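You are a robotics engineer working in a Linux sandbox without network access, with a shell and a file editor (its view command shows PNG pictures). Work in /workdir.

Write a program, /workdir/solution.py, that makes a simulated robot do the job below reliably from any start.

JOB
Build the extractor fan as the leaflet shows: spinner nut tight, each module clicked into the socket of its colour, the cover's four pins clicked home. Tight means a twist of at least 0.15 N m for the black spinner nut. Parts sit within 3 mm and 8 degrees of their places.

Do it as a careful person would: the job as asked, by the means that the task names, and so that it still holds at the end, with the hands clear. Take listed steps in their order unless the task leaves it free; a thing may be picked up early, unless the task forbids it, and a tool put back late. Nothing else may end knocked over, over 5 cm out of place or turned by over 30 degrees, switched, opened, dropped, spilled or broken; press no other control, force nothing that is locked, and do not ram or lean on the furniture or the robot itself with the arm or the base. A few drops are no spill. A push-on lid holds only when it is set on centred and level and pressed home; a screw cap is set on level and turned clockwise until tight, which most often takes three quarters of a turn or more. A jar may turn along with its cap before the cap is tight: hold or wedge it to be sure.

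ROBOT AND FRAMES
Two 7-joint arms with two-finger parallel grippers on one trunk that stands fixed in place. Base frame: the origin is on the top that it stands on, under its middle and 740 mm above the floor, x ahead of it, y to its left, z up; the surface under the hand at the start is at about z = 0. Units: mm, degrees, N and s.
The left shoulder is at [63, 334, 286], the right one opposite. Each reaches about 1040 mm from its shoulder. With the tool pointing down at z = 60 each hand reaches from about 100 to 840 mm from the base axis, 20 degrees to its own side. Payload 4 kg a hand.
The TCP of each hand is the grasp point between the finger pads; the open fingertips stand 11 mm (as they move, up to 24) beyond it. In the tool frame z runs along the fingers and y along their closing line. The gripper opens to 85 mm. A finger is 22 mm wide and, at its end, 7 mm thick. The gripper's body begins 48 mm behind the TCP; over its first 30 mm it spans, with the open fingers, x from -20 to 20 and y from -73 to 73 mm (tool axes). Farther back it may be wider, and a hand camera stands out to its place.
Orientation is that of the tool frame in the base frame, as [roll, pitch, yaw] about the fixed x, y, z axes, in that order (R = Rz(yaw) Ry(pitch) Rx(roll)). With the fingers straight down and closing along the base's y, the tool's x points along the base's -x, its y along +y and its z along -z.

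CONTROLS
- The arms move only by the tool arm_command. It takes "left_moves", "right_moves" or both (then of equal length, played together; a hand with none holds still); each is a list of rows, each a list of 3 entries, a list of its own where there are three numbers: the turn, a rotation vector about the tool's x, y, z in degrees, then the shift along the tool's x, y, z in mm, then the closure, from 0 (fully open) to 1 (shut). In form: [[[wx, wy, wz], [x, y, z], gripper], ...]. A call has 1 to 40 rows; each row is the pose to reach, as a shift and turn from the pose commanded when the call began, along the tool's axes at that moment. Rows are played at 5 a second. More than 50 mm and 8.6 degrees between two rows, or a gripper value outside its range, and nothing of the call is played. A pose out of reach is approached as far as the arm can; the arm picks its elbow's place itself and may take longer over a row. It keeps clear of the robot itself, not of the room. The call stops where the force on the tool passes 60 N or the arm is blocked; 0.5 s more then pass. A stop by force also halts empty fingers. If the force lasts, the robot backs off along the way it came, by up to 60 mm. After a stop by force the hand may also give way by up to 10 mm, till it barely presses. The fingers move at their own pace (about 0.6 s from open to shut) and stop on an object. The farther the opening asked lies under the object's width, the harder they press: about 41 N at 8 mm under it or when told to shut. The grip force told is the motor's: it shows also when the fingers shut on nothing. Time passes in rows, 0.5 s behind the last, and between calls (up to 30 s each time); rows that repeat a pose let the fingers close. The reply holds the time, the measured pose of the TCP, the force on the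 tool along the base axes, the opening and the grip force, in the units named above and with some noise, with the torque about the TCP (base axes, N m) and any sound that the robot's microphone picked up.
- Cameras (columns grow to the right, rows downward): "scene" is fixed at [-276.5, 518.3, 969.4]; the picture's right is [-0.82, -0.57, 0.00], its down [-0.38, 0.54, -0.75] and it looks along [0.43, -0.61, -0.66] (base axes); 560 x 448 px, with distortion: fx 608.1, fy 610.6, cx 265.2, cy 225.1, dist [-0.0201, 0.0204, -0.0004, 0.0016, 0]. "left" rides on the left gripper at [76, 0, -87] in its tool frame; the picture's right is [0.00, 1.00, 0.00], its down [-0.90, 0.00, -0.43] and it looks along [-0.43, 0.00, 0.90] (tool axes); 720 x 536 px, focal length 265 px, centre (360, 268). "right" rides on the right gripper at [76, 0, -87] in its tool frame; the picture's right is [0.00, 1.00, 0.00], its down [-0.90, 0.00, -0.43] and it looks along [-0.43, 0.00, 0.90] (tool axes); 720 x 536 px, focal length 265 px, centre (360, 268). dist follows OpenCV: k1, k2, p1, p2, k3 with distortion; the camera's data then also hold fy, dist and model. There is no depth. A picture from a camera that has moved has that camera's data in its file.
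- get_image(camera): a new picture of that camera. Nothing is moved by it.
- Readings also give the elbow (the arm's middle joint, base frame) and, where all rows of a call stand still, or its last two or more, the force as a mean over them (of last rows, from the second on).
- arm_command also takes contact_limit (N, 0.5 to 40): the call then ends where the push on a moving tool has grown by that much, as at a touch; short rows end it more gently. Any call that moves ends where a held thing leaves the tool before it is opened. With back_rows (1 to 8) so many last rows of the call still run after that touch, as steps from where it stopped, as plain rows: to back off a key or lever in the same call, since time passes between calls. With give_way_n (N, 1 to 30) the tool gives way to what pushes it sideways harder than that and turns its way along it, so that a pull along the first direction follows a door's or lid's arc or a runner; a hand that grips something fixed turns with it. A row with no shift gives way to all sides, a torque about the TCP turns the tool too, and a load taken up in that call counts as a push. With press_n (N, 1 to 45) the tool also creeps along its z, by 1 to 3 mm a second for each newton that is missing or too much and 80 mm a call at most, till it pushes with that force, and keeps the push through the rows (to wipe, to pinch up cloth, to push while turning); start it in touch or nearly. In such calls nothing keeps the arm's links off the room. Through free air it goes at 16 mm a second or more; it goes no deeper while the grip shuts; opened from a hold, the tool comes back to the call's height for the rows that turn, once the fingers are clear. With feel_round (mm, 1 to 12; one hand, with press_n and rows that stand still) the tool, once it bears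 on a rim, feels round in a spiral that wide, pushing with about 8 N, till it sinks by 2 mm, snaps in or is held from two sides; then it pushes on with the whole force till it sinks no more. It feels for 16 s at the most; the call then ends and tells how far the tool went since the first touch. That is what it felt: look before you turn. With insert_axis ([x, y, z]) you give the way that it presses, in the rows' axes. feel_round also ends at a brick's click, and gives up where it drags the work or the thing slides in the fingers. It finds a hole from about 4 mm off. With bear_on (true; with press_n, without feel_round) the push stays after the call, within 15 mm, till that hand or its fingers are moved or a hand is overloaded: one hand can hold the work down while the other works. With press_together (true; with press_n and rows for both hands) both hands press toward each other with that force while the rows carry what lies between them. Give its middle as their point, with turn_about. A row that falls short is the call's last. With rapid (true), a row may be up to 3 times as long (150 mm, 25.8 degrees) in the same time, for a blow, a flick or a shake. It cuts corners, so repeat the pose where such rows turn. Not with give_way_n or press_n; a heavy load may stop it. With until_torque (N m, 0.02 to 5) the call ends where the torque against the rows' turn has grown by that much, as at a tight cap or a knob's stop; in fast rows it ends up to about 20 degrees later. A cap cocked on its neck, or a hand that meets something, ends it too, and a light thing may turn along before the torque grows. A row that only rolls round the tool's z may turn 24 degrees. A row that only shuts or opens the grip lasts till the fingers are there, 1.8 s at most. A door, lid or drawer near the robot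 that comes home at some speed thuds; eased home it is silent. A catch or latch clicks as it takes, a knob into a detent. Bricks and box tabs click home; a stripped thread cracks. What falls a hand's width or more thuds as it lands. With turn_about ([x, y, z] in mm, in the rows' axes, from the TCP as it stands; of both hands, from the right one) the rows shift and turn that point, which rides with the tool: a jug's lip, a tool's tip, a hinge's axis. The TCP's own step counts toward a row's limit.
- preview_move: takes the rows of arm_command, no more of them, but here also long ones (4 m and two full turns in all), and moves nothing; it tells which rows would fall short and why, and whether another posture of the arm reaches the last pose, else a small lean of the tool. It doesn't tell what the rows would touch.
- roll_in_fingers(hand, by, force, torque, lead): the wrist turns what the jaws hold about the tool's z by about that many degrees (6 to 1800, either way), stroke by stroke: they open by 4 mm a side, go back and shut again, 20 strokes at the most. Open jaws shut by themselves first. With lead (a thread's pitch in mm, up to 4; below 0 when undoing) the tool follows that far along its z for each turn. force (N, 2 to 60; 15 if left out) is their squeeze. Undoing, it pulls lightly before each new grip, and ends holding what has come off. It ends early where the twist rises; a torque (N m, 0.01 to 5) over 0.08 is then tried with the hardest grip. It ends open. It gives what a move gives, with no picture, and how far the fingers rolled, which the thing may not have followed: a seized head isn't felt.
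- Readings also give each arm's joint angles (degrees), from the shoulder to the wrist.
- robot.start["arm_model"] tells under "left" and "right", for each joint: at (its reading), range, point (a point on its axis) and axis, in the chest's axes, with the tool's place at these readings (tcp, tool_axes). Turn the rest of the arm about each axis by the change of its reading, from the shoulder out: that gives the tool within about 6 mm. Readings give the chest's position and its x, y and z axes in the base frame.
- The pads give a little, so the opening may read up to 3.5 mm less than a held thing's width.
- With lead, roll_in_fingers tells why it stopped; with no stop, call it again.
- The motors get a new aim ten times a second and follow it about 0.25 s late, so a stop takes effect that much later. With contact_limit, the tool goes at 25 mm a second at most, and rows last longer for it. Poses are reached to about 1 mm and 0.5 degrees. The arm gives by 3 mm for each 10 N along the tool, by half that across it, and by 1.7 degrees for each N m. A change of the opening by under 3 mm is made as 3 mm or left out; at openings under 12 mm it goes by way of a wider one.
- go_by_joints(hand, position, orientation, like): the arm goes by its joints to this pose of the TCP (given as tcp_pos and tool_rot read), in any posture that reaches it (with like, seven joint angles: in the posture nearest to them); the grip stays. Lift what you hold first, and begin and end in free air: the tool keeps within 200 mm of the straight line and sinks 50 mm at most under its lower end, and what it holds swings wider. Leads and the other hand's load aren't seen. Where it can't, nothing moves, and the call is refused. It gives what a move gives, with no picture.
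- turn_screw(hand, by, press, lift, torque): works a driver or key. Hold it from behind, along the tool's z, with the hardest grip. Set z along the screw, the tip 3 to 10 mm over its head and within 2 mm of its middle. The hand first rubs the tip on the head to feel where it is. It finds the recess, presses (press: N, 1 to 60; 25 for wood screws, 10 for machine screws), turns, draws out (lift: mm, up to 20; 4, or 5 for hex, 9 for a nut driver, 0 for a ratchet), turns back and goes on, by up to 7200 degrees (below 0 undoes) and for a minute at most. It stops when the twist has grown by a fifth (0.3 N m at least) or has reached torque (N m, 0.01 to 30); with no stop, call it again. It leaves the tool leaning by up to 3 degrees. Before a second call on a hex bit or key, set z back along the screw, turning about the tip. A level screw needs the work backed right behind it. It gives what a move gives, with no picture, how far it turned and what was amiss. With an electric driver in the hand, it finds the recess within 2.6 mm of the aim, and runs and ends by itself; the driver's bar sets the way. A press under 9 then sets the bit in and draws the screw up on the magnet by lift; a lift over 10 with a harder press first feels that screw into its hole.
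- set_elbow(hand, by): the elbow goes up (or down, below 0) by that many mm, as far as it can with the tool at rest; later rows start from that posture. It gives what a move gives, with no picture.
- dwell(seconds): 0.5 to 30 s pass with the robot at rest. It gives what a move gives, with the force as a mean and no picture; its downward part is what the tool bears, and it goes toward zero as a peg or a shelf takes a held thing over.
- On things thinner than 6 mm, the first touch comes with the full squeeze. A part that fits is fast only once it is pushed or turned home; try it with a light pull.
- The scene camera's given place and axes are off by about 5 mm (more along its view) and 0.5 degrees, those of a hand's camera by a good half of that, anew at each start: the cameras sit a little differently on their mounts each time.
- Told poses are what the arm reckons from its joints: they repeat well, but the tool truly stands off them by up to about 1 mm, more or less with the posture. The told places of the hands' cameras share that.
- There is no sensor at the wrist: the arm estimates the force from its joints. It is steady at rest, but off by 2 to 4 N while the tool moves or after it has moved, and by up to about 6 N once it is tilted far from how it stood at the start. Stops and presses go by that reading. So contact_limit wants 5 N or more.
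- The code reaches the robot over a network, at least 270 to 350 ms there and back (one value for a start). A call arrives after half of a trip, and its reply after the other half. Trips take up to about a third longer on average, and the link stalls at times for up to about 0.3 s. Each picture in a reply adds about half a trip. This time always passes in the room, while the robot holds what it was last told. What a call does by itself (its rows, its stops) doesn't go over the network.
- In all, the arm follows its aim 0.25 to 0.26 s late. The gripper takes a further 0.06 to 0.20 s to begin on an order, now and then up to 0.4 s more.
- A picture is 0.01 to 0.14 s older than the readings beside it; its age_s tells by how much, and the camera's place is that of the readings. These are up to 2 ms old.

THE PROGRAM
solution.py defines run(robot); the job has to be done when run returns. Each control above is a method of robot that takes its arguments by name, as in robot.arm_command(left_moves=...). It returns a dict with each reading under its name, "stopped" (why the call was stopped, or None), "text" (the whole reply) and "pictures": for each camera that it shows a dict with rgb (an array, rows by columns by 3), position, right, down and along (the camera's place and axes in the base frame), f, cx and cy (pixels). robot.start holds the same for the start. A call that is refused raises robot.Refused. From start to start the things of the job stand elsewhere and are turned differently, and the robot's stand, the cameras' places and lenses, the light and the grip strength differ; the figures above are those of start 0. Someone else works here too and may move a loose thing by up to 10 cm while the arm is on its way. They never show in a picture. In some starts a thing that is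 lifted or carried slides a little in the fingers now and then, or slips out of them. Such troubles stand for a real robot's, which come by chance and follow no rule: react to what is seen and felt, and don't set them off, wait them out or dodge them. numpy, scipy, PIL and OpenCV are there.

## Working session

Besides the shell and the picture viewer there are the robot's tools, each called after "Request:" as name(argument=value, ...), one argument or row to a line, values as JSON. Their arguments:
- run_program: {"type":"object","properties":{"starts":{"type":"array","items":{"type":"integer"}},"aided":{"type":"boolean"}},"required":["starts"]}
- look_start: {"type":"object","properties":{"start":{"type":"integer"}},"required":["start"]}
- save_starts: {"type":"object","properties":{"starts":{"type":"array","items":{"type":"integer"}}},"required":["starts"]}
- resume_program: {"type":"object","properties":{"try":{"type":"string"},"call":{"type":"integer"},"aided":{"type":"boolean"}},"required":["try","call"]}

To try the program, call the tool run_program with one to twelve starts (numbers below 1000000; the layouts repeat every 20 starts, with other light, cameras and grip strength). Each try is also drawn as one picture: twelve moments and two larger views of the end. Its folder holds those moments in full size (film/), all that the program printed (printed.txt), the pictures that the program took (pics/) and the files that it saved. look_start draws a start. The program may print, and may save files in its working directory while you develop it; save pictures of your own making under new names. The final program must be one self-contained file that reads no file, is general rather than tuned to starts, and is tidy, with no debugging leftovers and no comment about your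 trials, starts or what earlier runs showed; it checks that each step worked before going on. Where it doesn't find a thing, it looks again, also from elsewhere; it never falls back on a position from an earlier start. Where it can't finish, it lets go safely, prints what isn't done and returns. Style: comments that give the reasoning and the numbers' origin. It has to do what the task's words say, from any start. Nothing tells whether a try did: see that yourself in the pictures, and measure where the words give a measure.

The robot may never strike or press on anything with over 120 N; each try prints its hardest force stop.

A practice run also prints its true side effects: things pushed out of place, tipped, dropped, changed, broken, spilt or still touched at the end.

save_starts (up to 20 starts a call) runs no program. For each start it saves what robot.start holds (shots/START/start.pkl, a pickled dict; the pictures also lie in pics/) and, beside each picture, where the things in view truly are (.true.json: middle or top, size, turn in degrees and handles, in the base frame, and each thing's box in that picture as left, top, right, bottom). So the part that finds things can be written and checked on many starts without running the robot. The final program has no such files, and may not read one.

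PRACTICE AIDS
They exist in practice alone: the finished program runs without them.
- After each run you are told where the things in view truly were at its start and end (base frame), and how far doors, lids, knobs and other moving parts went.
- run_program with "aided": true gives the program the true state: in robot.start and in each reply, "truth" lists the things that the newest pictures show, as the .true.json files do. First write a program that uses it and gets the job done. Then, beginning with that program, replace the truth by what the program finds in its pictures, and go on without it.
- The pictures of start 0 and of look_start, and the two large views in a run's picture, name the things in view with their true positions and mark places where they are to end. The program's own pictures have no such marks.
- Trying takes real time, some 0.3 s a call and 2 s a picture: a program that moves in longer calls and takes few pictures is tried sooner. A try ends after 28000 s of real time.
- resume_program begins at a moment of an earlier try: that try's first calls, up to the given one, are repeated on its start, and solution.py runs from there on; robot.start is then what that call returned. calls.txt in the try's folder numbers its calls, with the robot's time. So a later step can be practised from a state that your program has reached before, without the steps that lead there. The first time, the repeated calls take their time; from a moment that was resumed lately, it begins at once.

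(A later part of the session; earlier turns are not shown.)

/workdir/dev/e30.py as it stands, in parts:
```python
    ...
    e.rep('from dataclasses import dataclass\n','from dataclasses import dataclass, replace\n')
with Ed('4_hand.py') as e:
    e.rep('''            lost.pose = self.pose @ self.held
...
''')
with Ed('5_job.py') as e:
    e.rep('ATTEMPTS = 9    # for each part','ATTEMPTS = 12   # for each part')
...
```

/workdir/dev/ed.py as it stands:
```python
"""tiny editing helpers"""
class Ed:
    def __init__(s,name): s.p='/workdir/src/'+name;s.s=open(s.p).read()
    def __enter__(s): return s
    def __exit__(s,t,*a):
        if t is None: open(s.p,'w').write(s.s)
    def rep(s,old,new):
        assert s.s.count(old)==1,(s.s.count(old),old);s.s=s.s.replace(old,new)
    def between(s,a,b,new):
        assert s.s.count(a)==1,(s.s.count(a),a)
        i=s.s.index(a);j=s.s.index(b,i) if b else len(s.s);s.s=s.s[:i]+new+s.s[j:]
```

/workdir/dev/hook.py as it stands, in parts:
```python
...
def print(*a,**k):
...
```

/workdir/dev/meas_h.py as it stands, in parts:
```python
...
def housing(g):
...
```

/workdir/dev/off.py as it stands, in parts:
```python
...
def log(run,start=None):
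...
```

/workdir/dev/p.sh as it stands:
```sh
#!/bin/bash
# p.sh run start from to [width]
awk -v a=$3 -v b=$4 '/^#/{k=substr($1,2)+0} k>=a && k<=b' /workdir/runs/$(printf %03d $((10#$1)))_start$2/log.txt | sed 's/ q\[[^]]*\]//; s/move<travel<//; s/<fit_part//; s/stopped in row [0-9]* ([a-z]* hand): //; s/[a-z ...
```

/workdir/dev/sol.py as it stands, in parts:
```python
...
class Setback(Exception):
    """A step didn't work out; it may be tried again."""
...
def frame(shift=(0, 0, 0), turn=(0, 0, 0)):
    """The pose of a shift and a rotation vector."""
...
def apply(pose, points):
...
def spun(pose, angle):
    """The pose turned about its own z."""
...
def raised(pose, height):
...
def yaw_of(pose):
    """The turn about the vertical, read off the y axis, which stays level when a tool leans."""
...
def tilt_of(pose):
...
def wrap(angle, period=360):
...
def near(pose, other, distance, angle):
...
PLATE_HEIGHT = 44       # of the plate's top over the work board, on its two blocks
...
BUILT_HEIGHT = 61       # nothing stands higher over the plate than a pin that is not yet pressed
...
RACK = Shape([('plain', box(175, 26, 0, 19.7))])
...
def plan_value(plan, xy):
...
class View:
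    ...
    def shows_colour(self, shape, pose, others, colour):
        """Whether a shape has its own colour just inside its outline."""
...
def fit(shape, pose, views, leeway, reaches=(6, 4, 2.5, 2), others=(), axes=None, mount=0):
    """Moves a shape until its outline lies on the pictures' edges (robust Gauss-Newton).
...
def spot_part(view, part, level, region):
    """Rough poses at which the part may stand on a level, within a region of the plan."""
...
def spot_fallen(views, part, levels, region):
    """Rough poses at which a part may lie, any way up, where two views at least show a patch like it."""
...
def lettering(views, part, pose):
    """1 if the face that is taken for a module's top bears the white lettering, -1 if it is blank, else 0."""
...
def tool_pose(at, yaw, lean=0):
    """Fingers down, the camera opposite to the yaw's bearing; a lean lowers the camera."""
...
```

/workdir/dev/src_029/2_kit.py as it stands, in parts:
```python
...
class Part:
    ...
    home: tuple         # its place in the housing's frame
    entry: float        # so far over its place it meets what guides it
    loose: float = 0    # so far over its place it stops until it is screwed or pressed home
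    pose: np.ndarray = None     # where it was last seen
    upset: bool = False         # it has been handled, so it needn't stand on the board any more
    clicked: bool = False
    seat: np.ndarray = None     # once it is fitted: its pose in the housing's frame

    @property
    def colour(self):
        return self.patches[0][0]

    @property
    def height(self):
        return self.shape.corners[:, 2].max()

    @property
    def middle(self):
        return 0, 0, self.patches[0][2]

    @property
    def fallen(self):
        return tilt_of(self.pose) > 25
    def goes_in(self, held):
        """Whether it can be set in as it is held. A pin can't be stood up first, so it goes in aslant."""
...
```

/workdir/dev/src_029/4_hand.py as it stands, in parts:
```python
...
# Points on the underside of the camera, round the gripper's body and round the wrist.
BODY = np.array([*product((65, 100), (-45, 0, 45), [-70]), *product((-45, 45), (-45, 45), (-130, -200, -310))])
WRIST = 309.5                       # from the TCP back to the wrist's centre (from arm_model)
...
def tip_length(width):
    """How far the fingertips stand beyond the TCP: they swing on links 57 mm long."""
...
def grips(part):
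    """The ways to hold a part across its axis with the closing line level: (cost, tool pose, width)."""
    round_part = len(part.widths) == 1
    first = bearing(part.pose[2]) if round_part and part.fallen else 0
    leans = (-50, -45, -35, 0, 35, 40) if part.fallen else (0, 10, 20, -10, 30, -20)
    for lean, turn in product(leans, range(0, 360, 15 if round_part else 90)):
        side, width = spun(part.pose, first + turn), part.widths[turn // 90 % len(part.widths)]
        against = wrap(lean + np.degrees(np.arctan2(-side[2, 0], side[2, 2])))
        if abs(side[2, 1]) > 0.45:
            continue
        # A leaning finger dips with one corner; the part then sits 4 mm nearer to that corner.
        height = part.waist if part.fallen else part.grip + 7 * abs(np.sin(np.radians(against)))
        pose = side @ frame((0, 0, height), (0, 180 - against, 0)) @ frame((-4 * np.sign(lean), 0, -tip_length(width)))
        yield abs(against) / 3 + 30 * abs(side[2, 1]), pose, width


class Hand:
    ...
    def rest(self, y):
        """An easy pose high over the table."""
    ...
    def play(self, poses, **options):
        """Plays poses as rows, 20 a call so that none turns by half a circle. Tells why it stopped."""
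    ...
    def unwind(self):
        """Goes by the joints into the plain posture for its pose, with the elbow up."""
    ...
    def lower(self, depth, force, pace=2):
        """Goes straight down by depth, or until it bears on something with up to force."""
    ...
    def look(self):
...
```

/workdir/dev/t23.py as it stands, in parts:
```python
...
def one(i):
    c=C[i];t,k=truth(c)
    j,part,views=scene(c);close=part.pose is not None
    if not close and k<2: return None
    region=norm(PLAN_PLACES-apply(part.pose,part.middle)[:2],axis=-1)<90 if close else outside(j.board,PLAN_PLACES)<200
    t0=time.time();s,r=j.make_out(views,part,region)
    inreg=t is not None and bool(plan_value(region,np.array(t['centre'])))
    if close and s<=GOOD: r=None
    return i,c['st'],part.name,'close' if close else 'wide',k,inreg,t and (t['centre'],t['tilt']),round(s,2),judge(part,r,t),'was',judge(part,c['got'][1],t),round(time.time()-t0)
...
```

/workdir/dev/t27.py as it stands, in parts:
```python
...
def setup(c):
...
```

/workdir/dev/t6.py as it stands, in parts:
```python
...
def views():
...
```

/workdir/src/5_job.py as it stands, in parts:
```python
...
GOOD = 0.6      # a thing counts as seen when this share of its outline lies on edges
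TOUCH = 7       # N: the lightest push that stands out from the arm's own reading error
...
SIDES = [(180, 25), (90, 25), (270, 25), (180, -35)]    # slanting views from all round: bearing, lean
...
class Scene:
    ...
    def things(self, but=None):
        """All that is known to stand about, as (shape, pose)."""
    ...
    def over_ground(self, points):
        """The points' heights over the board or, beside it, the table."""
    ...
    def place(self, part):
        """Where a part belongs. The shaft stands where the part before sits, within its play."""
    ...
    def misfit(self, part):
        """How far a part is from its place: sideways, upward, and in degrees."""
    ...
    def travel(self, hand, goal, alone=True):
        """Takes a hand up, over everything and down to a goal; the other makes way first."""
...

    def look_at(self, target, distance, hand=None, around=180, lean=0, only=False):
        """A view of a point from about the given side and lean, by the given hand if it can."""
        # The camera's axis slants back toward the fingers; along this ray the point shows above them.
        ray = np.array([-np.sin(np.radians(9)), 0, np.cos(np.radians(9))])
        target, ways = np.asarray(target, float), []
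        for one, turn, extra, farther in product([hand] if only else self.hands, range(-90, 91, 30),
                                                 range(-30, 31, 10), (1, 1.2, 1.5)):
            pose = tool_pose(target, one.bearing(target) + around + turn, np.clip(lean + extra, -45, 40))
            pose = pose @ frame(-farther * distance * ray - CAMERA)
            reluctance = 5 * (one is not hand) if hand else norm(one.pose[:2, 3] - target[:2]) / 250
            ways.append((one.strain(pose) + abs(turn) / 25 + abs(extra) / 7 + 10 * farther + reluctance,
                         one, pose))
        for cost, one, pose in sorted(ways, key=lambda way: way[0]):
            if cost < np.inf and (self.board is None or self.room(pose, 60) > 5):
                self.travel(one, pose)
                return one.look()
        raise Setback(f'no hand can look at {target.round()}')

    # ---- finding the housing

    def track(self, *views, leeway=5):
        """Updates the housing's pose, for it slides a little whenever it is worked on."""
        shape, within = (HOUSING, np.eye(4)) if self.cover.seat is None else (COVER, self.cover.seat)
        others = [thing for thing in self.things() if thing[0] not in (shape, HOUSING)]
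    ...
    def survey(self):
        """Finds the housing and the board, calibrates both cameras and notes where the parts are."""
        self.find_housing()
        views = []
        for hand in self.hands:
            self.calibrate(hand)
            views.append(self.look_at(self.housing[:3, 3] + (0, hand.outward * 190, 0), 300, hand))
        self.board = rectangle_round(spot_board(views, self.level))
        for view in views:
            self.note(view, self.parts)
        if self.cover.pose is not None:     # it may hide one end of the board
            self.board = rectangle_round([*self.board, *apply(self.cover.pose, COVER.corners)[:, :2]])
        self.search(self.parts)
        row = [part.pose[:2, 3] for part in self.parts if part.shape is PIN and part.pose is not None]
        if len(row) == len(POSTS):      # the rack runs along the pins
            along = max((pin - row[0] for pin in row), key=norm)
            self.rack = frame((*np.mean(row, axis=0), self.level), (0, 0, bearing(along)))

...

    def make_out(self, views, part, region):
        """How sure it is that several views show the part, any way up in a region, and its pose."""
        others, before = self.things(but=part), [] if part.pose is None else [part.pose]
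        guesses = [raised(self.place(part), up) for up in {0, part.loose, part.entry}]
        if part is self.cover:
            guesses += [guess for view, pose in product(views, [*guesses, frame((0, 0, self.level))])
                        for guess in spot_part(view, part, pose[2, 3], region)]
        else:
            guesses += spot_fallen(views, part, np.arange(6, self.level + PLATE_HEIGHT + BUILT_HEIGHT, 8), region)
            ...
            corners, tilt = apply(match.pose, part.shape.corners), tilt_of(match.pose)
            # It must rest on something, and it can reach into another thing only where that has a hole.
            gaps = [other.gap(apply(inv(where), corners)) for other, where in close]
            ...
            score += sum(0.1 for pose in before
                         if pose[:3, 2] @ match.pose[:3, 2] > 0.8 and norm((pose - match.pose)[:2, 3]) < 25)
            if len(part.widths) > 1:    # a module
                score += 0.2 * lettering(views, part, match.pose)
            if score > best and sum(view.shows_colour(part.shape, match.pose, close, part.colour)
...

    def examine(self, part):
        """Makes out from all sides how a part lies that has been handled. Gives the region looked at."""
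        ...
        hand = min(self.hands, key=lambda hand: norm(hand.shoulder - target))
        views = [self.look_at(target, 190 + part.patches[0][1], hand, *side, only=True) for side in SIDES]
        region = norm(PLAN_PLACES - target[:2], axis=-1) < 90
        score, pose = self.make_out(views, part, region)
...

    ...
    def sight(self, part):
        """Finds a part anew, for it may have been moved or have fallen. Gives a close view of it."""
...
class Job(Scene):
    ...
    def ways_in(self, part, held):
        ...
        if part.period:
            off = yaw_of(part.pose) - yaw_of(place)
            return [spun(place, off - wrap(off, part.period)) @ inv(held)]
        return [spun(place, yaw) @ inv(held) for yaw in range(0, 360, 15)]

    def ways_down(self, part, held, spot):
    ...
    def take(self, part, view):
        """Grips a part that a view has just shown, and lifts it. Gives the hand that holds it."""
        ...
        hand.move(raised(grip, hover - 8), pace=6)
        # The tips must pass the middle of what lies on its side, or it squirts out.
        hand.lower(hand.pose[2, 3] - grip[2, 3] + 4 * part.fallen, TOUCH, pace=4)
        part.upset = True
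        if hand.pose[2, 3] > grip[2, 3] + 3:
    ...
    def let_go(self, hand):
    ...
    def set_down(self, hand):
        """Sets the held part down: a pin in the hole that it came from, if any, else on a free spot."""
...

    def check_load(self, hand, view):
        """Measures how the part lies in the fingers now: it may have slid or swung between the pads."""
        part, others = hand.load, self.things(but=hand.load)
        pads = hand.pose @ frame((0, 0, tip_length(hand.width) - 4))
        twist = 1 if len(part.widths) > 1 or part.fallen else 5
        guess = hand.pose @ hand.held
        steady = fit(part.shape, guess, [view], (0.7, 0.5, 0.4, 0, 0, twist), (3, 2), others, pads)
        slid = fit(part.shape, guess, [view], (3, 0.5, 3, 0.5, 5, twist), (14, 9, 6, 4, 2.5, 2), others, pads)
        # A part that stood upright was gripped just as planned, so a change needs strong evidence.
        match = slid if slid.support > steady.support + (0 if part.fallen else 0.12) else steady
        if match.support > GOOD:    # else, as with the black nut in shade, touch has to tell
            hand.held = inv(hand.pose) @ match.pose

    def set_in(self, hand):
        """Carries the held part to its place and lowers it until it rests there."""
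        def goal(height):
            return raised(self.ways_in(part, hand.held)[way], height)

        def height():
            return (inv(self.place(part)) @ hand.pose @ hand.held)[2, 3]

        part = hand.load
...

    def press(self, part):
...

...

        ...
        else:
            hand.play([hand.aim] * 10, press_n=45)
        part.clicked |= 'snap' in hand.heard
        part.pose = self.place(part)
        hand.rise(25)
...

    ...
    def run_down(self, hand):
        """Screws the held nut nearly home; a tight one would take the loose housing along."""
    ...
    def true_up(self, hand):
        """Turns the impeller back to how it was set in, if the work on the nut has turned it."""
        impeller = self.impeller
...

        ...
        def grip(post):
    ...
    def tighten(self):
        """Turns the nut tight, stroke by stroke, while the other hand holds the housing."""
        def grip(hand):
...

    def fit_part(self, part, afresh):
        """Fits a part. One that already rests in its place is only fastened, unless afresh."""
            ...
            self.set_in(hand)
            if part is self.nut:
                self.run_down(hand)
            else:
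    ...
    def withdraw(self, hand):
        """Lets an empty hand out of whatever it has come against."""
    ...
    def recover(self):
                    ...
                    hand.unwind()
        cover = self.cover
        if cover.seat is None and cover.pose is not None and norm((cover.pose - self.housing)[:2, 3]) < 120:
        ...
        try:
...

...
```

View /workdir/v/m.png

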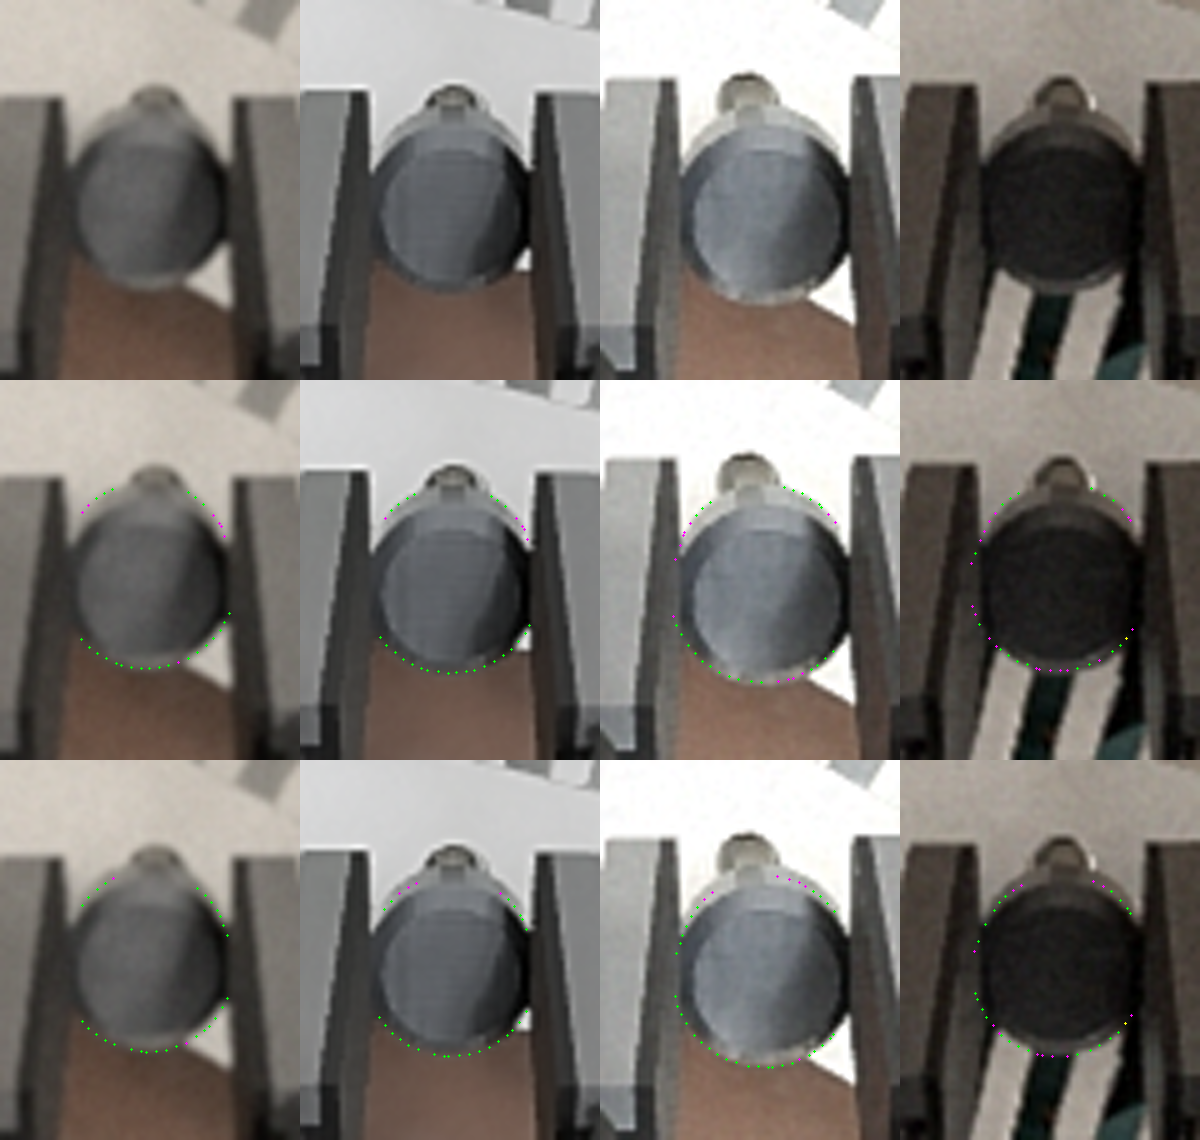

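```bash
cd /workdir/dev; cat > t28.py <<'EOF'
from t27 import *
from cases import _log
import collections
rows=collections.defaultdict(list);first={}
for c in C:
    j,part,view,others,pads,guess=setup(c)
    key=(c['st'],c['part'])
    if key not in first or c['n']-first[key][0]>6: first[key]=(c['n'],c['held'])
    guess=c['tool']@first[key][1]
    pads=tool_pose(pads[:3,3],yaw_of(c['tool']));tw=0 if not part.period else 1 if len(part.widths)>1 else 5
    M=[fit(part.shape,guess,[view],lw,re,others,pads) for lw,re in (((0.7,0.5,0.4,0,0,tw),(3,2)),((0.4,0.4,3,0,0,tw),(14,9,6,4,2.5,2)),((3,0.5,3,0.5,5,tw),(14,9,6,4,2.5,2)))]
    k=int(np.argmax([m.support-h for m,h in zip(M,(0,0.12,0.4))]));m=M[k]
    d=(inv(pads)[:3,:3]@(m.pose-guess)[:3,3])
    rows[part.name.split()[-1] if 'module' in part.name else part.name.split()[0]].append((*d,m.support,M[1].support-M[0].support,M[2].support-max(M[0].support,M[1].support)))
    if k or m.support<GOOD or norm(d)>1.3: print(c['st'],c['n'],part.name,k,[round(x.support,2) for x in M],d.round(1),round(tilt_of(m.pose),1))
for k,v in rows.items():
    v=np.array(v);print(k,len(v),'mean',v[:,:3].mean(0).round(2),'sd',v[:,:3].std(0).round(2),'min sup',v[:,3].min().round(2),'max gains',v[:,4:].max(0).round(2))
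EOF
OMP_NUM_THREADS=1 python t28.py
```

```text
40 193 orange module 0 [np.float64(0.56), np.float64(0.59), np.float64(0.59)] [0.  0.1 0. ] 0.1
40 320 pin 3 0 [np.float64(0.84), np.float64(0.85), np.float64(0.93)] [-1.   0.6 -0.5] 0.3
40 322 pin 3 0 [np.float64(0.87), np.float64(0.89), np.float64(0.9)] [-1.3  0.8 -0.6] 0.8
42 330 pin 3 0 [np.float64(0.6), np.float64(0.61), np.float64(0.75)] [-0.6  1.  -0.3] 0.4
42 332 pin 3 0 [np.float64(0.61), np.float64(0.63), np.float64(0.72)] [-0.8  1.2 -0.4] 2.7
42 359 pin 4 0 [np.float64(0.98), np.float64(1.0), np.float64(1.0)] [1.7 0.4 0.7] 0.0
42 361 pin 4 0 [np.float64(1.0), np.float64(1.0), np.float64(1.0)] [2.1 0.2 0.8] 0.0
44 253 cover 1 [np.float64(0.15), np.float64(0.88), np.float64(0.89)] [-0.5  0.1  3.7] 0.0
44 255 cover 1 [np.float64(0.23), np.float64(0.87), np.float64(0.9)] [-0.2  0.3  3.4] 0.5
45 351 pin 2 0 [np.float64(0.86), np.float64(0.75), np.float64(0.86)] [-0.7  1.3 -0.3] 0.2
45 353 pin 2 0 [np.float64(0.89), np.float64(0.85), np.float64(0.91)] [-0.1  1.3 -0.1] 1.1
46 327 pin 3 0 [np.float64(0.84), np.float64(0.82), np.float64(0.82)] [-0.5  1.2 -0.2] 0.4
46 329 pin 3 0 [np.float64(0.73), np.float64(0.73), np.float64(0.73)] [-0.7  1.3 -0.3] 0.8
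46 359 pin 4 0 [np.float64(0.59), np.float64(0.62), np.float64(0.74)] [-0.4  0.9  0. ] 0.3
47 274 blue module 1 [np.float64(0.88), np.float64(1.0), np.float64(1.0)] [-0.1 -0.   3. ] 0.1
47 276 blue module 0 [np.float64(0.94), np.float64(0.93), np.float64(0.94)] [1.8 0.  0.6] 3.0
47 379 pin 3 0 [np.float64(0.89), np.float64(0.78), np.float64(0.94)] [-0.6  1.1 -0.4] 0.1
50 309 pin 2 0 [np.float64(0.74), np.float64(0.71), np.float64(0.64)] [-1.   0.9 -0.1] 0.3
51 298 pin 2 0 [np.float64(0.57), np.float64(0.57), np.float64(0.58)] [-0.8  0.9 -0.4] 0.3
51 325 pin 3 0 [np.float64(0.69), np.float64(0.69), np.float64(0.71)] [0.8 1.1 0.3] 0.0
51 327 pin 3 0 [np.float64(0.73), np.float64(0.75), np.float64(0.73)] [0.9 1.1 0.3] 0.9
51 354 pin 4 0 [np.float64(0.44), np.float64(0.45), np.float64(0.76)] [-0.   0.1  0. ] 0.1
motor 28 mean [-0.14  0.19 -0.03] sd [0.37 0.47 0.11] min sup 0.69 max gains [0.05 0.06]
impeller 24 mean [ 0.1   0.23 -0.06] sd [0.39 0.6  0.11] min sup 0.91 max gains [0.02 0.01]
nut 24 mean [-0.02  0.31  0.01] sd [0.29 0.55 0.08] min sup 0.73 max gains [0.04 0.19]
module 96 mean [0.01 0.04 0.12] sd [0.4  0.14 0.32] min sup 0.56 max gains [0.12 0.06]
cover 26 mean [-0.03  0.18  0.31] sd [0.28 0.58 0.96] min sup 0.87 max gains [0.73 0.03]
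pin 96 mean [-0.15  0.3  -0.08] sd [0.57 0.62 0.21] min sup 0.44 max gains [0.09 0.31]
```

```bash
cd /workdir/dev; for p in "42 355 364" "47 270 280"; do set -- $p; echo "== $1"; ./p.sh 29 $1 $2 $3 140 | grep -v "track\|folded" ; done 2>&1 | cut -c1-120; sed -e 's/((0.7,0.5,0.4,0,0,tw),(3,2))/((0.4,0.4,2,0,0,tw),(3,2))/; s/((0.4,0.4,3,0,0,tw)/((0.4,0.4,2,0,0,tw)/; s/(0,0.12,0.4)/(0,0.08,0.4)/; s/round(x.support,2)/float(round(x.support,2))/' t28.py > t29.py; OMP_NUM_THREADS=1 python t29.py
```

```text
== 42
#355 r open_to<take [202.7, -491.0, 56.3] y149 w17.5 
#356 r move<rise<take [202.5, -491.3, 77.9] y149 w17.5 
#357 r set_in [265.2, -277.3, 170.2] y-166 w17.5 
#358 r lower<travel<set_in [265.0, -277.4, 151.3] y-166 w17.5 12 
 true grey push pi [263.0, -278.0, 118.0] yaw -42.0 tilt 0
 fit check_load PIN n359 sup 0.98 shown 0.69 at [ 266.2 -277.7 105.4] yaw 42.8 tilt 0.3 moved [ 1.7 -0. -0.8]
 fit check_load PIN n359 sup 1.00 shown 0.69 at [ 264.5 -278.1 103.9] yaw 43.1 tilt 1.2 moved [ 0. -0.5 -2.3]
#360 r move<set_in [264.9, -277.6, 144.4] y-164 w17.5 
 true grey push pi [264.0, -278.0, 111.0] yaw -41.0 tilt 0
 fit check_load PIN n361 sup 1.00 shown 0.63 at [ 266.4 -277.6 98.3] yaw 45.3 tilt 0.1 moved [ 0.3 0.4 -0.2]
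 fit check_load PIN n361 sup 1.00 shown 0.66 at [ 265.9 -277.7 97.5] yaw 44.9 tilt 0.7 moved [-0.2 0.2 -1. ]
#362 r move<set_in [264.7, -277.3, 141.7] y-165 w17.5 
#363 r lower<set_in [264.8, -277.3, 134.6] y-165 w17.5 7 touch
#364 r lower<_fit_part [265.0, -276.9, 128.2] y-165 w17.5 15 touch
== 47
#270 l open_to<take [195.6, -28.1, 46.2] y90 w18.0 
#271 l move<rise<take [195.3, -27.5, 67.8] y90 w18.0 
#272 l set_in [323.3, -153.8, 161.2] y91 w18.0 
#273 l lower<travel<set_in [323.4, -154.0, 110.3] y91 w18.0 12 
 true blue timer m [323.0, -154.0, 84.0] yaw -89.0 tilt 0
 fit check_load blue n274 sup 0.88 shown 0.30 at [ 323.5 -155.3 73.9] yaw 0.6 tilt 0.1 moved [ 0.1 -1.3 -0.5]
 fit check_load blue n274 sup 1.00 shown 0.30 at [ 323.4 -153.7 72.1] yaw 0.6 tilt 2.8 moved [ 0. 0.3 -2.4]
#275 l move<set_in [323.9, -152.7, 105.6] y91 w18.0 
 true blue timer m [323.0, -154.0, 79.0] yaw -89.0 tilt 3
 fit check_load blue n276 sup 0.94 shown 0.31 at [ 323.7 -154.8 67.3] yaw 0.7 tilt 0.2 moved [ 0. -0.4 -0.1]
 fit check_load blue n276 sup 0.94 shown 0.30 at [ 323.7 -154.4 66.8] yaw 0.8 tilt 0.6 moved [ 0. -0. -0.6]
#277 l move<set_in [323.8, -151.6, 102.5] y91 w18.0 
#278 l lower<set_in [323.9, -151.8, 97.9] y91 w18.0 7 touch
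#279 l lower<_fit_part [323.4, -151.5, 95.1] y91 w18.0 15 touch
#280 l open_to<let_go [323.8, -151.7, 96.0] y91 w32.0 
40 46 motor 0 [0.73, 0.72, 0.7] [-0.1 -0.2 -1.4] 0.4
40 193 orange module 0 [0.58, 0.59, 0.59] [0.  0.  0.1] 0.1
40 320 pin 3 0 [0.83, 0.85, 0.93] [-0.   0.6 -1.5] 0.3
40 322 pin 3 0 [0.91, 0.89, 0.9] [-0.   0.8 -1.8] 0.8
40 346 pin 4 0 [0.96, 0.96, 0.92] [-0.1  0.8 -1.1] 0.2
40 348 pin 4 0 [0.98, 1.0, 0.95] [-0.   0.6 -1.2] 0.6
42 305 pin 2 0 [0.85, 0.83, 0.86] [-0.1  0.7 -1.1] 0.6
42 332 pin 3 0 [0.63, 0.61, 0.72] [-0.1  1.1 -0.9] 2.7
42 359 pin 4 0 [1.0, 1.0, 1.0] [0.1 0.3 2.5] 0.0
42 361 pin 4 0 [1.0, 1.0, 1.0] [0.1 0.1 2.9] 0.0
43 352 pin 4 0 [0.7, 0.63, 0.66] [ 0.2 -0.1  2.2] 0.3
44 149 red module 0 [0.97, 1.0, 1.0] [-0.1 -0.   1.8] 0.3
44 151 red module 0 [0.94, 0.94, 0.94] [-0.  -0.   2.2] 0.3
44 253 cover 0 [0.88, 0.88, 0.89] [-0.5  0.1  3.7] 0.0
44 255 cover 0 [0.87, 0.88, 0.9] [-0.2  0.3  3.4] 0.5
45 351 pin 2 0 [0.74, 0.77, 0.86] [-0.   1.2 -1.1] 0.2
46 271 pin 1 0 [0.87, 0.87, 0.85] [-0.2  0.9 -1. ] 0.2
46 327 pin 3 0 [0.8, 0.82, 0.82] [-0.   1.2 -0.8] 0.4
46 329 pin 3 0 [0.71, 0.73, 0.73] [-0.   1.2 -1.1] 0.8
47 57 motor 0 [0.78, 0.8, 0.79] [0.1 0.3 1.5] 0.0
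47 59 motor 0 [0.83, 0.85, 0.84] [0.1 0.  1.8] 0.1
47 274 blue module 0 [1.0, 1.0, 1.0] [-0.  -0.   2.7] 0.1
47 276 blue module 0 [0.97, 0.94, 0.94] [ 0.1 -0.   3.6] 3.0
47 353 pin 2 0 [0.81, 0.81, 0.81] [-0.3 -0.3 -1.6] 0.3
47 379 pin 3 0 [0.81, 0.8, 0.94] [ 0.   1.  -0.9] 0.1
48 46 motor 0 [0.78, 0.78, 0.81] [-0.1 -0.5 -1.6] 0.0
48 155 red module 1 [0.88, 0.97, 1.0] [-0.2 -0.  -0.3] 0.1
48 359 pin 4 0 [0.93, 0.96, 0.98] [-0.   0.4 -1.2] 0.2
49 325 pin 3 0 [0.72, 0.75, 0.92] [ 0.  -0.3 -1.3] 0.4
50 283 pin 1 0 [0.97, 0.92, 0.95] [-0.2  0.6 -1.2] 0.1
50 309 pin 2 1 [0.61, 0.74, 0.64] [-0.4  0.7 -2.2] 0.3
50 311 pin 2 0 [0.87, 0.82, 0.82] [-0.3  0.8 -1.2] 3.4
50 336 pin 3 0 [0.83, 0.83, 0.86] [ 0.   1.1 -0.7] 1.1
51 298 pin 2 0 [0.55, 0.57, 0.58] [-0.   0.8 -1. ] 0.3
51 300 pin 2 0 [0.72, 0.72, 0.76] [-0.   1.  -0.9] 0.2
51 325 pin 3 0 [0.73, 0.69, 0.71] [0.1 1.  1.2] 0.0
51 327 pin 3 0 [0.75, 0.71, 0.73] [0.1 1.1 1.2] 0.9
51 354 pin 4 0 [0.48, 0.47, 0.76] [-0.1  0.   0.3] 0.1
motor 28 mean [-0.02  0.17 -0.29] sd [0.11 0.45 0.76] min sup 0.69 max gains [0.03 0.04]
impeller 24 mean [ 0.1   0.21 -0.09] sd [0.23 0.57 0.38] min sup 0.84 max gains [0.02 0.09]
nut 24 mean [-0.02  0.29  0.01] sd [0.05 0.52 0.44] min sup 0.69 max gains [0.02 0.16]
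module 96 mean [-0.09  0.03  0.28] sd [0.08 0.09 0.72] min sup 0.58 max gains [0.09 0.08]
cover 26 mean [-0.03  0.17  0.31] sd [0.27 0.57 0.97] min sup 0.87 max gains [0.01 0.03]
pin 96 mean [-0.01  0.28 -0.29] sd [0.12 0.56 0.87] min sup 0.48 max gains [0.13 0.28]
```

```bash
cd /workdir/dev; python - <<'EOF'
import re,glob,collections
n=collections.Counter()
for f in sorted(glob.glob('/workdir/runs/029_*/log.txt')):
    for l in open(f):
        m=re.match(r'#(\d+) \S+ (\w) (\S+) .* q\[(.*?)\]',l)
        if m:
            q=eval(m[4])
            if abs(q[2])>60 or abs(q[4])>100 or q[5]<0: n[(m[2],m[3].split('<')[-1],round(q[2],-1),round(q[4],-1))]+=1
print(sorted(n.items()))
EOF
./p.sh 30 55 1150 1188 200 | grep '^#' | cut -c1-150 | tail -22; cat t20.py | head -30
```

```text
[(('r', 'look_at', -60, -20), 1), (('r', 'look_at', 60, -30), 1), (('r', 'look_at', 70, 40), 1), (('r', 'look_at', 90, 10), 1), (('r', 'make_way', 60, -30), 1), (('r', 'set_down', -60, -20), 1)]
#1160 l raise_elbow<travel<make_way [250.0, -168.4, 190.5] y111 w0.0 OOR: row 1
#1161 l make_way [390.5, 175.7, 278.2] y155 w0.0 
#1162 r look_at [269.4, -270.4, 225.3] y-164 w31.7 
#1164 r look_at [266.5, -277.5, 225.0] y106 w31.7 
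#1166 l make_way [390.4, 269.6, 279.8] y170 w0.0 
#1167 r look_at [263.8, -268.6, 225.0] y-105 w31.7 
#1168 r look_at [262.9, -267.0, 224.8] y-74 w31.7 
#1170 r look_at [263.0, -266.9, 224.8] y-74 w31.7 
#1171 r raise_elbow<travel<look_at [263.0, -266.9, 224.8] y-74 w31.7 OOR: row 1
#1172 r look_at [240.1, -368.7, 170.6] y-104 w31.7 
#1174 r make_way [383.3, -629.2, 274.0] y142 w31.7 
#1175 r make_way [389.8, -643.0, 278.9] y137 w31.7 
#1176 l look_at [251.0, -233.0, 235.7] y109 w0.0 
#1178 l take [264.9, -272.6, 149.7] y146 w32.0 
#1180 l move<take [265.1, -274.8, 141.3] y146 w32.0 
#1181 l lower<take [265.2, -275.0, 125.2] y146 w32.0 7 
#1182 l open_to<take [265.3, -274.9, 125.4] y146 w18.0 
#1183 l move<rise<take [264.8, -274.2, 147.4] y146 w18.0 
#1184 l set_in [267.0, -273.6, 165.8] y136 w18.0 
#1185 l lower<travel<set_in [267.8, -275.1, 149.8] y136 w18.0 12 
#1186 l lower<travel<set_in [267.7, -276.2, 150.1] y136 w18.0 
#1188 l move<set_in [278.1, -272.8, 141.8] y140 w18.0 
from off import *
L=log(27,30)
def world():
    j=Job(Replay(L));j.housing=frame((265,-210,53));j.level=9
    j.board=np.float32([[180,-526],[450,-526],[450,106],[180,106]]);j.rack=frame((201,-422,9),(0,0,90))
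    for p in j.parts: p.pose=frame(TRUE[p.name])
    return j
def desc(j,p):
    h,g,w=j.best_grip(p);held=inv(g)@p.pose
    ways=j.ways_in(p,held) if p.goes_in(held) else j.ways_down(p,held,j.free_spot(p))
    way=min(ways,key=h.strain);wr=apply(g,(0,0,-WRIST))
    return f"{p.name} {h.side[0]} yaw {wrap(yaw_of(g)):.0f} lean {-np.degrees(np.arcsin(g[2,0])):.0f} strain {h.strain(g):.1f} reach {norm(wr-h.shoulder):.0f} oth {norm(wr[:2]-h.shoulder[:2]*(1,-1)):.0f} room {j.room(g,w+SPARE,p):.1f} | way yaw {wrap(yaw_of(way)):.0f} strain {h.strain(way):.1f} reach {norm(apply(way,(0,0,-WRIST))-h.shoulder):.0f}"
if __name__=='__main__':
    j=world()
    for p in j.parts[:8]:
        print(desc(j,p));p.seat=frame(p.home)
    for y in (-355,-400,-445,-490):
        for k in range(4):
            p=j.parts[8+k]
            rest=[q for q in (-355,-400,-445,-490) if q!=y]
            for q in j.parts[8:]: q.pose=frame((201,y if q is p else rest.pop(),11))
            print(y,desc(j,p))
```

```bash
cd /workdir/dev; python t20.py > /tmp/before.txt 2>&1; cat > e31.py <<'EOF'
from ed import Ed
with Ed('4_hand.py') as e:
    e.rep("*product((-45, 45), (-45, 45), (-130, -200, -310))])","\n                 *product((-50, 45), (-45, 0, 45), (-100, -140, -200, -310))])")
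    e.rep("[-70]), \n","[-70]),\n")
with Ed('5_job.py') as e:
    e.rep('''                self.travel(one, pose)
                return one.look()
''','''                try:
                    self.travel(one, pose)
                except Setback:
                    if not near(one.pose, pose, 30, 20):    # a picture from nearly there does as well
                        raise
                view = one.look()
                self.untwist(one)
                return view
''')
    e.rep('''    def look_at(self''','''    def untwist(self, hand):
        """Takes an arm back into its plain posture if work close to the trunk has wound it up."""
        if abs(hand.joints[2]) > 65 or abs(hand.joints[4]) > 120:
            with suppress(Setback):     # the work can go on with a twisted arm, only less well
                self.travel(hand, raised(hand.rest(hand.shoulder[1]), 100))
                hand.unwind()

    def look_at(self''')
    e.rep('''        views = [self.look_at(target, 190 + part.patches[0][1], hand, *side, only=True) for side in SIDES]
''','''        views = []
        for side in SIDES:
            with suppress(Setback):     # close to the trunk, one side may be out of reach
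                views.append(self.look_at(target, 190 + part.patches[0][1], hand, *side, only=True))
        if len(views) < len(SIDES) - 1:
            raise Setback(f'the {part.name} cannot be seen from enough sides')
''')
    e.rep('''            off = yaw_of(part.pose) - yaw_of(place)
            return [spun(place, off - wrap(off, part.period)) @ inv(held)]
''','''            off = yaw_of(part.pose) - yaw_of(place)
            lead = 2.5 * (part is self.impeller)    # the nut will drag it back by about as much
            return [spun(place, off - wrap(off, part.period) + lead) @ inv(held)]
''')
    e.rep("Turns the impeller back to how it was set in, if the work on the nut has turned it.","Turns the impeller back into line, if the work on the nut has turned it.")
    e.rep('''        # The tips must pass the middle of what lies on its side, or it squirts out.
        hand.lower(hand.pose[2, 3] - grip[2, 3] + 4 * part.fallen, TOUCH, pace=4)
''','''        # The tips must pass the middle of a round thing that lies on its side, or it squirts out.
        hand.lower(hand.pose[2, 3] - grip[2, 3] + 4 * (part.fallen and part.round), TOUCH, pace=4)
''')
    e.between('    def check_load(','    def set_in(','''    def check_load(self, hand, view):
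        """Measures how the part lies in the fingers now: it may have slid or swung between the pads."""
        def fitted(leeway, reaches):
            return fit(part.shape, guess, [view], (*leeway, twist), reaches, self.things(but=part), pads)

        part, guess = hand.load, hand.pose @ hand.held
        pads = tool_pose(apply(hand.pose, (0, 0, tip_length(hand.width) - 4)), yaw_of(hand.pose))
        twist = 0 if not part.period else 5 if part.round else 1
        match = fitted((0.5, 0.5, 0.4, 0, 0), (3, 2))
        # One picture can't tell lower from farther ahead, but things slide down, not sideways or up.
        slid = fitted((0.4, 0.4, 2, 0, 0), (9, 6, 4, 2.5, 2))
        if slid.pose[2, 3] < guess[2, 3] - 1.5 and slid.support > match.support - 0.05:
            match = slid
        # A part that stood upright was gripped just as planned, so a swing needs strong evidence.
        swung = fitted((3, 0.5, 3, 0.5, 5), (14, 9, 6, 4, 2.5, 2))
        if swung.support > match.support + (0 if part.fallen else 0.4):
            match = swung
        if match.support > GOOD:    # else, as with the black nut in shade, touch has to tell
            hand.held = inv(hand.pose) @ match.pose

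''')
    e.rep('''            hand.play([hand.aim] * 10, press_n=45)
''','''            hand.play([hand.aim] * 10, press_n=45)
            hand.play([raised(hand.aim, 30)] * 2)   # so much of the way back only takes the push off
''')
    e.rep("            if len(part.widths) > 1:    # a module\n","            if not part.round:      # a module\n")
    e.between('    def fit_part(','        if part is self.nut:\n            hand = self.tighten()','''    def bring(self, part, afresh):
        """Brings a part to its place. One that is there is left, unless afresh and it is still loose."""
        if part is self.cover and not part.upset:
            self.track(self.look_at(self.housing[:3, 3], 200, self.hands[1]))
        view = self.sight(part)
        aside, height, turn = self.misfit(part)
        fast = part.loose and height < part.loose - 1.5     # pulling it would lift the whole fan
        if aside < 3 and height < part.loose + 2.5 and turn < 8 and (fast or not afresh):
            return self.hands[0]
        hand = self.take(part, view)
        if not part.goes_in(hand.held):
            raise Setback(f'the {part.name} has to be turned over first')
        self.set_in(hand)
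        if part is self.nut:
            self.run_down(hand)
            return hand
        if part.loose and not part.fallen:
            hand.lower(part.loose + 8, 15)      # well within what the fingers hold by friction
        part.clicked = part.loose > 0 and 'snap' in hand.heard
        self.let_go(hand)
        return hand

    def fit_part(self, part, afresh):
        """Brings a part, fastens it and makes sure of it: by its click, or else by sight."""
        if not part.clicked:
            hand = self.bring(part, afresh)
''')
    e.between('''        for hand in self.hands:
            if hand.load:
                self.set_down(hand)
            else:
                self.withdraw(hand)
        for hand in self.hands:
            if abs(hand.joints[2]) > 65:''','''        cover = self.cover''','''        for hand in self.hands:
            if not hand.load:
                self.withdraw(hand)
        for hand in sorted(self.hands, key=lambda hand: hand.load is not None):
            if hand.load:
                self.set_down(hand)
            self.untwist(hand)
''')
with Ed('2_kit.py') as e:
    e.rep('''    @property
    def fallen(self):''','''    @property
    def round(self):
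        """Whether it is round where it is held."""
        return len(self.widths) == 1

    @property
    def fallen(self):''')
with Ed('4_hand.py') as e:
    e.rep("    round_part = len(part.widths) == 1\n","")
    e.rep("if round_part and part.fallen","if part.round and part.fallen")
    e.rep("15 if round_part else 90","15 if part.round else 90")
EOF
python e31.py && ./build.sh; python t20.py > /tmp/after.txt 2>&1; diff /tmp/before.txt /tmp/after.txt; wc -l /tmp/after.txt; sed -n '/def bring/,/def withdraw/p' ../src/5_job.py | tail -24
```

```text
1528 solution.py
2c2
< impeller l yaw 120 lean 0 strain 0.1 reach 325 oth 424 room 48.6 | way yaw 120 strain 0.0 reach 588
---
> impeller l yaw 120 lean 0 strain 0.1 reach 325 oth 424 room 48.6 | way yaw 122 strain 0.0 reach 588
24 /tmp/after.txt
            hand.lower(part.loose + 8, 15)      # well within what the fingers hold by friction
        part.clicked = part.loose > 0 and 'snap' in hand.heard
        self.let_go(hand)
        return hand

    def fit_part(self, part, afresh):
        """Brings a part, fastens it and makes sure of it: by its click, or else by sight."""
        if not part.clicked:
            hand = self.bring(part, afresh)
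        if part is self.nut:
            hand = self.tighten()
        elif part.loose:
            hand = self.press(part)
        if not part.clicked:
            self.inspect(hand, part)
            aside, height, turn = self.misfit(part)
            if np.hypot(aside, height) > 2.3 or turn > 6:   # a margin on the 3 mm and 8 degrees asked for
                raise Setback(f'the {part.name} sits {np.hypot(aside, height):.1f} mm and {turn:.0f} degrees off')
        part.seat = inv(self.housing) @ part.pose
        if part is self.cover:      # from here on its holes stand for the posts
            part.seat = spun(frame(part.home), yaw_of(part.seat) - wrap(yaw_of(part.seat), 180))
            self.housing = part.pose @ inv(part.seat)

    def withdraw(self, hand):
```

```bash
cd /workdir/dev; cat > e32.py <<'EOF'
from ed import Ed
with Ed('5_job.py') as e:
    e.between('    def make_out(','    def examine(','''    def plausibility(self, views, part, match, others):
        """How well a part's fitted pose agrees with the views and with what it can rest on."""
        corners, tilt = apply(match.pose, part.shape.corners), tilt_of(match.pose)
        placed = norm((match.pose - self.place(part))[:2, 3]) < 12
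        gaps = [self.over_ground(corners).min()]
        for other, where in others:     # it can reach into another thing only at a hole for it
            gap = other.gap(apply(inv(where), corners))
            gaps.append(max(gap, 0) if tilt < 35 and (placed or other is RACK) else gap)
        score = match.overall * min(1, 0.5 + match.shown) - 0.04 * max(0, abs(min(gaps)) - 2)
        # Its two ends look much alike, so it counts that it stands upright, or as it was left.
        score += 0.05 * (tilt < 10)
        if part.pose is not None and norm((part.pose - match.pose)[:2, 3]) < 25:
            score += 0.1 * (part.pose[:3, 2] @ match.pose[:3, 2] > 0.8)
        if not part.round:      # a module
            score += 0.2 * lettering(views, part, match.pose)
        return score

    def make_out(self, views, part, region):
        """How sure it is that several views show the part, any way up in a region, and its pose."""
        others = self.things(but=part)
        guesses = [raised(self.place(part), up) for up in {0, part.loose, part.entry}]
        if part is self.cover:
            guesses += [guess for view, pose in product(views, [*guesses, frame((0, 0, self.level))])
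                        for guess in spot_part(view, part, pose[2, 3], region)]
        else:
            levels = np.arange(6, self.level + PLATE_HEIGHT + BUILT_HEIGHT, 8)
            guesses += spot_fallen(views, part, levels, region)
        if part.pose is not None:
            guesses.append(part.pose)
        twins = [apply(where, part.middle) for other, where in others if other is part.shape]
        best, found = 0, None
        for guess in guesses:
            middle = apply(guess, part.middle)
            if not plan_value(region, middle) or any(norm(twin - middle) < 14 for twin in twins):
                continue
            close = [thing for thing in others if norm(thing[1][:2, 3] - guess[:2, 3]) < 170]
            match = fit(part.shape, guess, views, (5, 5, 5, 10, 10, 20), (9, 6, 3.5, 2), close,
                        frame(middle))
            score = self.plausibility(views, part, match, close)
            if score > best and sum(view.shows_colour(part.shape, match.pose, close, part.colour)
                                    for view in views) > 1:
                best, found = score, match.pose
        return best, found

''')
    e.rep('''        if not part.clicked:
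            hand = self.bring(part, afresh)
''','''        hand = None if part.clicked else self.bring(part, afresh)
''')
EOF
python e32.py && ./build.sh; sed -i 's/if not close and k<2: return None/if not close: return None/' t23.py; OMP_NUM_THREADS=1 timeout 570 python t23.py; awk 'length>110 {print FILENAME": "FNR": "length}' ../src/*.py
```

```text
1539 solution.py
38 23 motor close 4 True ([256.0, -222.0, 37.0], 105) 0.21 none was none 6
88 24 pin 4 close 8 False ([200.0, -486.0, 35.0], 29) 0.99 WRONG 132mm 28deg was WRONG 132mm 28deg 6
121 28 pin 2 close 4 True ([266.0, -326.0, 23.0], 180) 0.51 none was none 6
131 29 red module close 4 False ([310.0, -110.0, 18.0], 90) 0.73 WRONG 10mm 0deg was WRONG 4mm 0deg 5
153 30 pin 4 close 4 True ([160.0, -403.0, 9.0], 90) 0.48 none was none 6
180 31 orange module close 4 True ([204.0, -156.0, 67.0], 60) 0.67 WRONG 2mm 43deg was WRONG 2mm 43deg 4
181 31 orange module close 4 True ([204.0, -156.0, 67.0], 60) 0.83 WRONG 1mm 59deg was WRONG 1mm 59deg 3
[(('close', False, 'WRONG'), 2), (('close', False, 'none'), 28), (('close', False, 'ok'), 3), (('close', True, 'WRONG'), 2), (('close', True, 'none'), 3), (('close', True, 'ok'), 107)]
../src/2_kit.py: 99: 112
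../src/3_seeing.py: 101: 120
../src/3_seeing.py: 182: 112
../src/3_seeing.py: 267: 114
../src/4_hand.py: 34: 116
../src/4_hand.py: 53: 119
../src/5_job.py: 102: 112
../src/5_job.py: 205: 111
../src/5_job.py: 466: 117
../src/5_job.py: 623: 114
```

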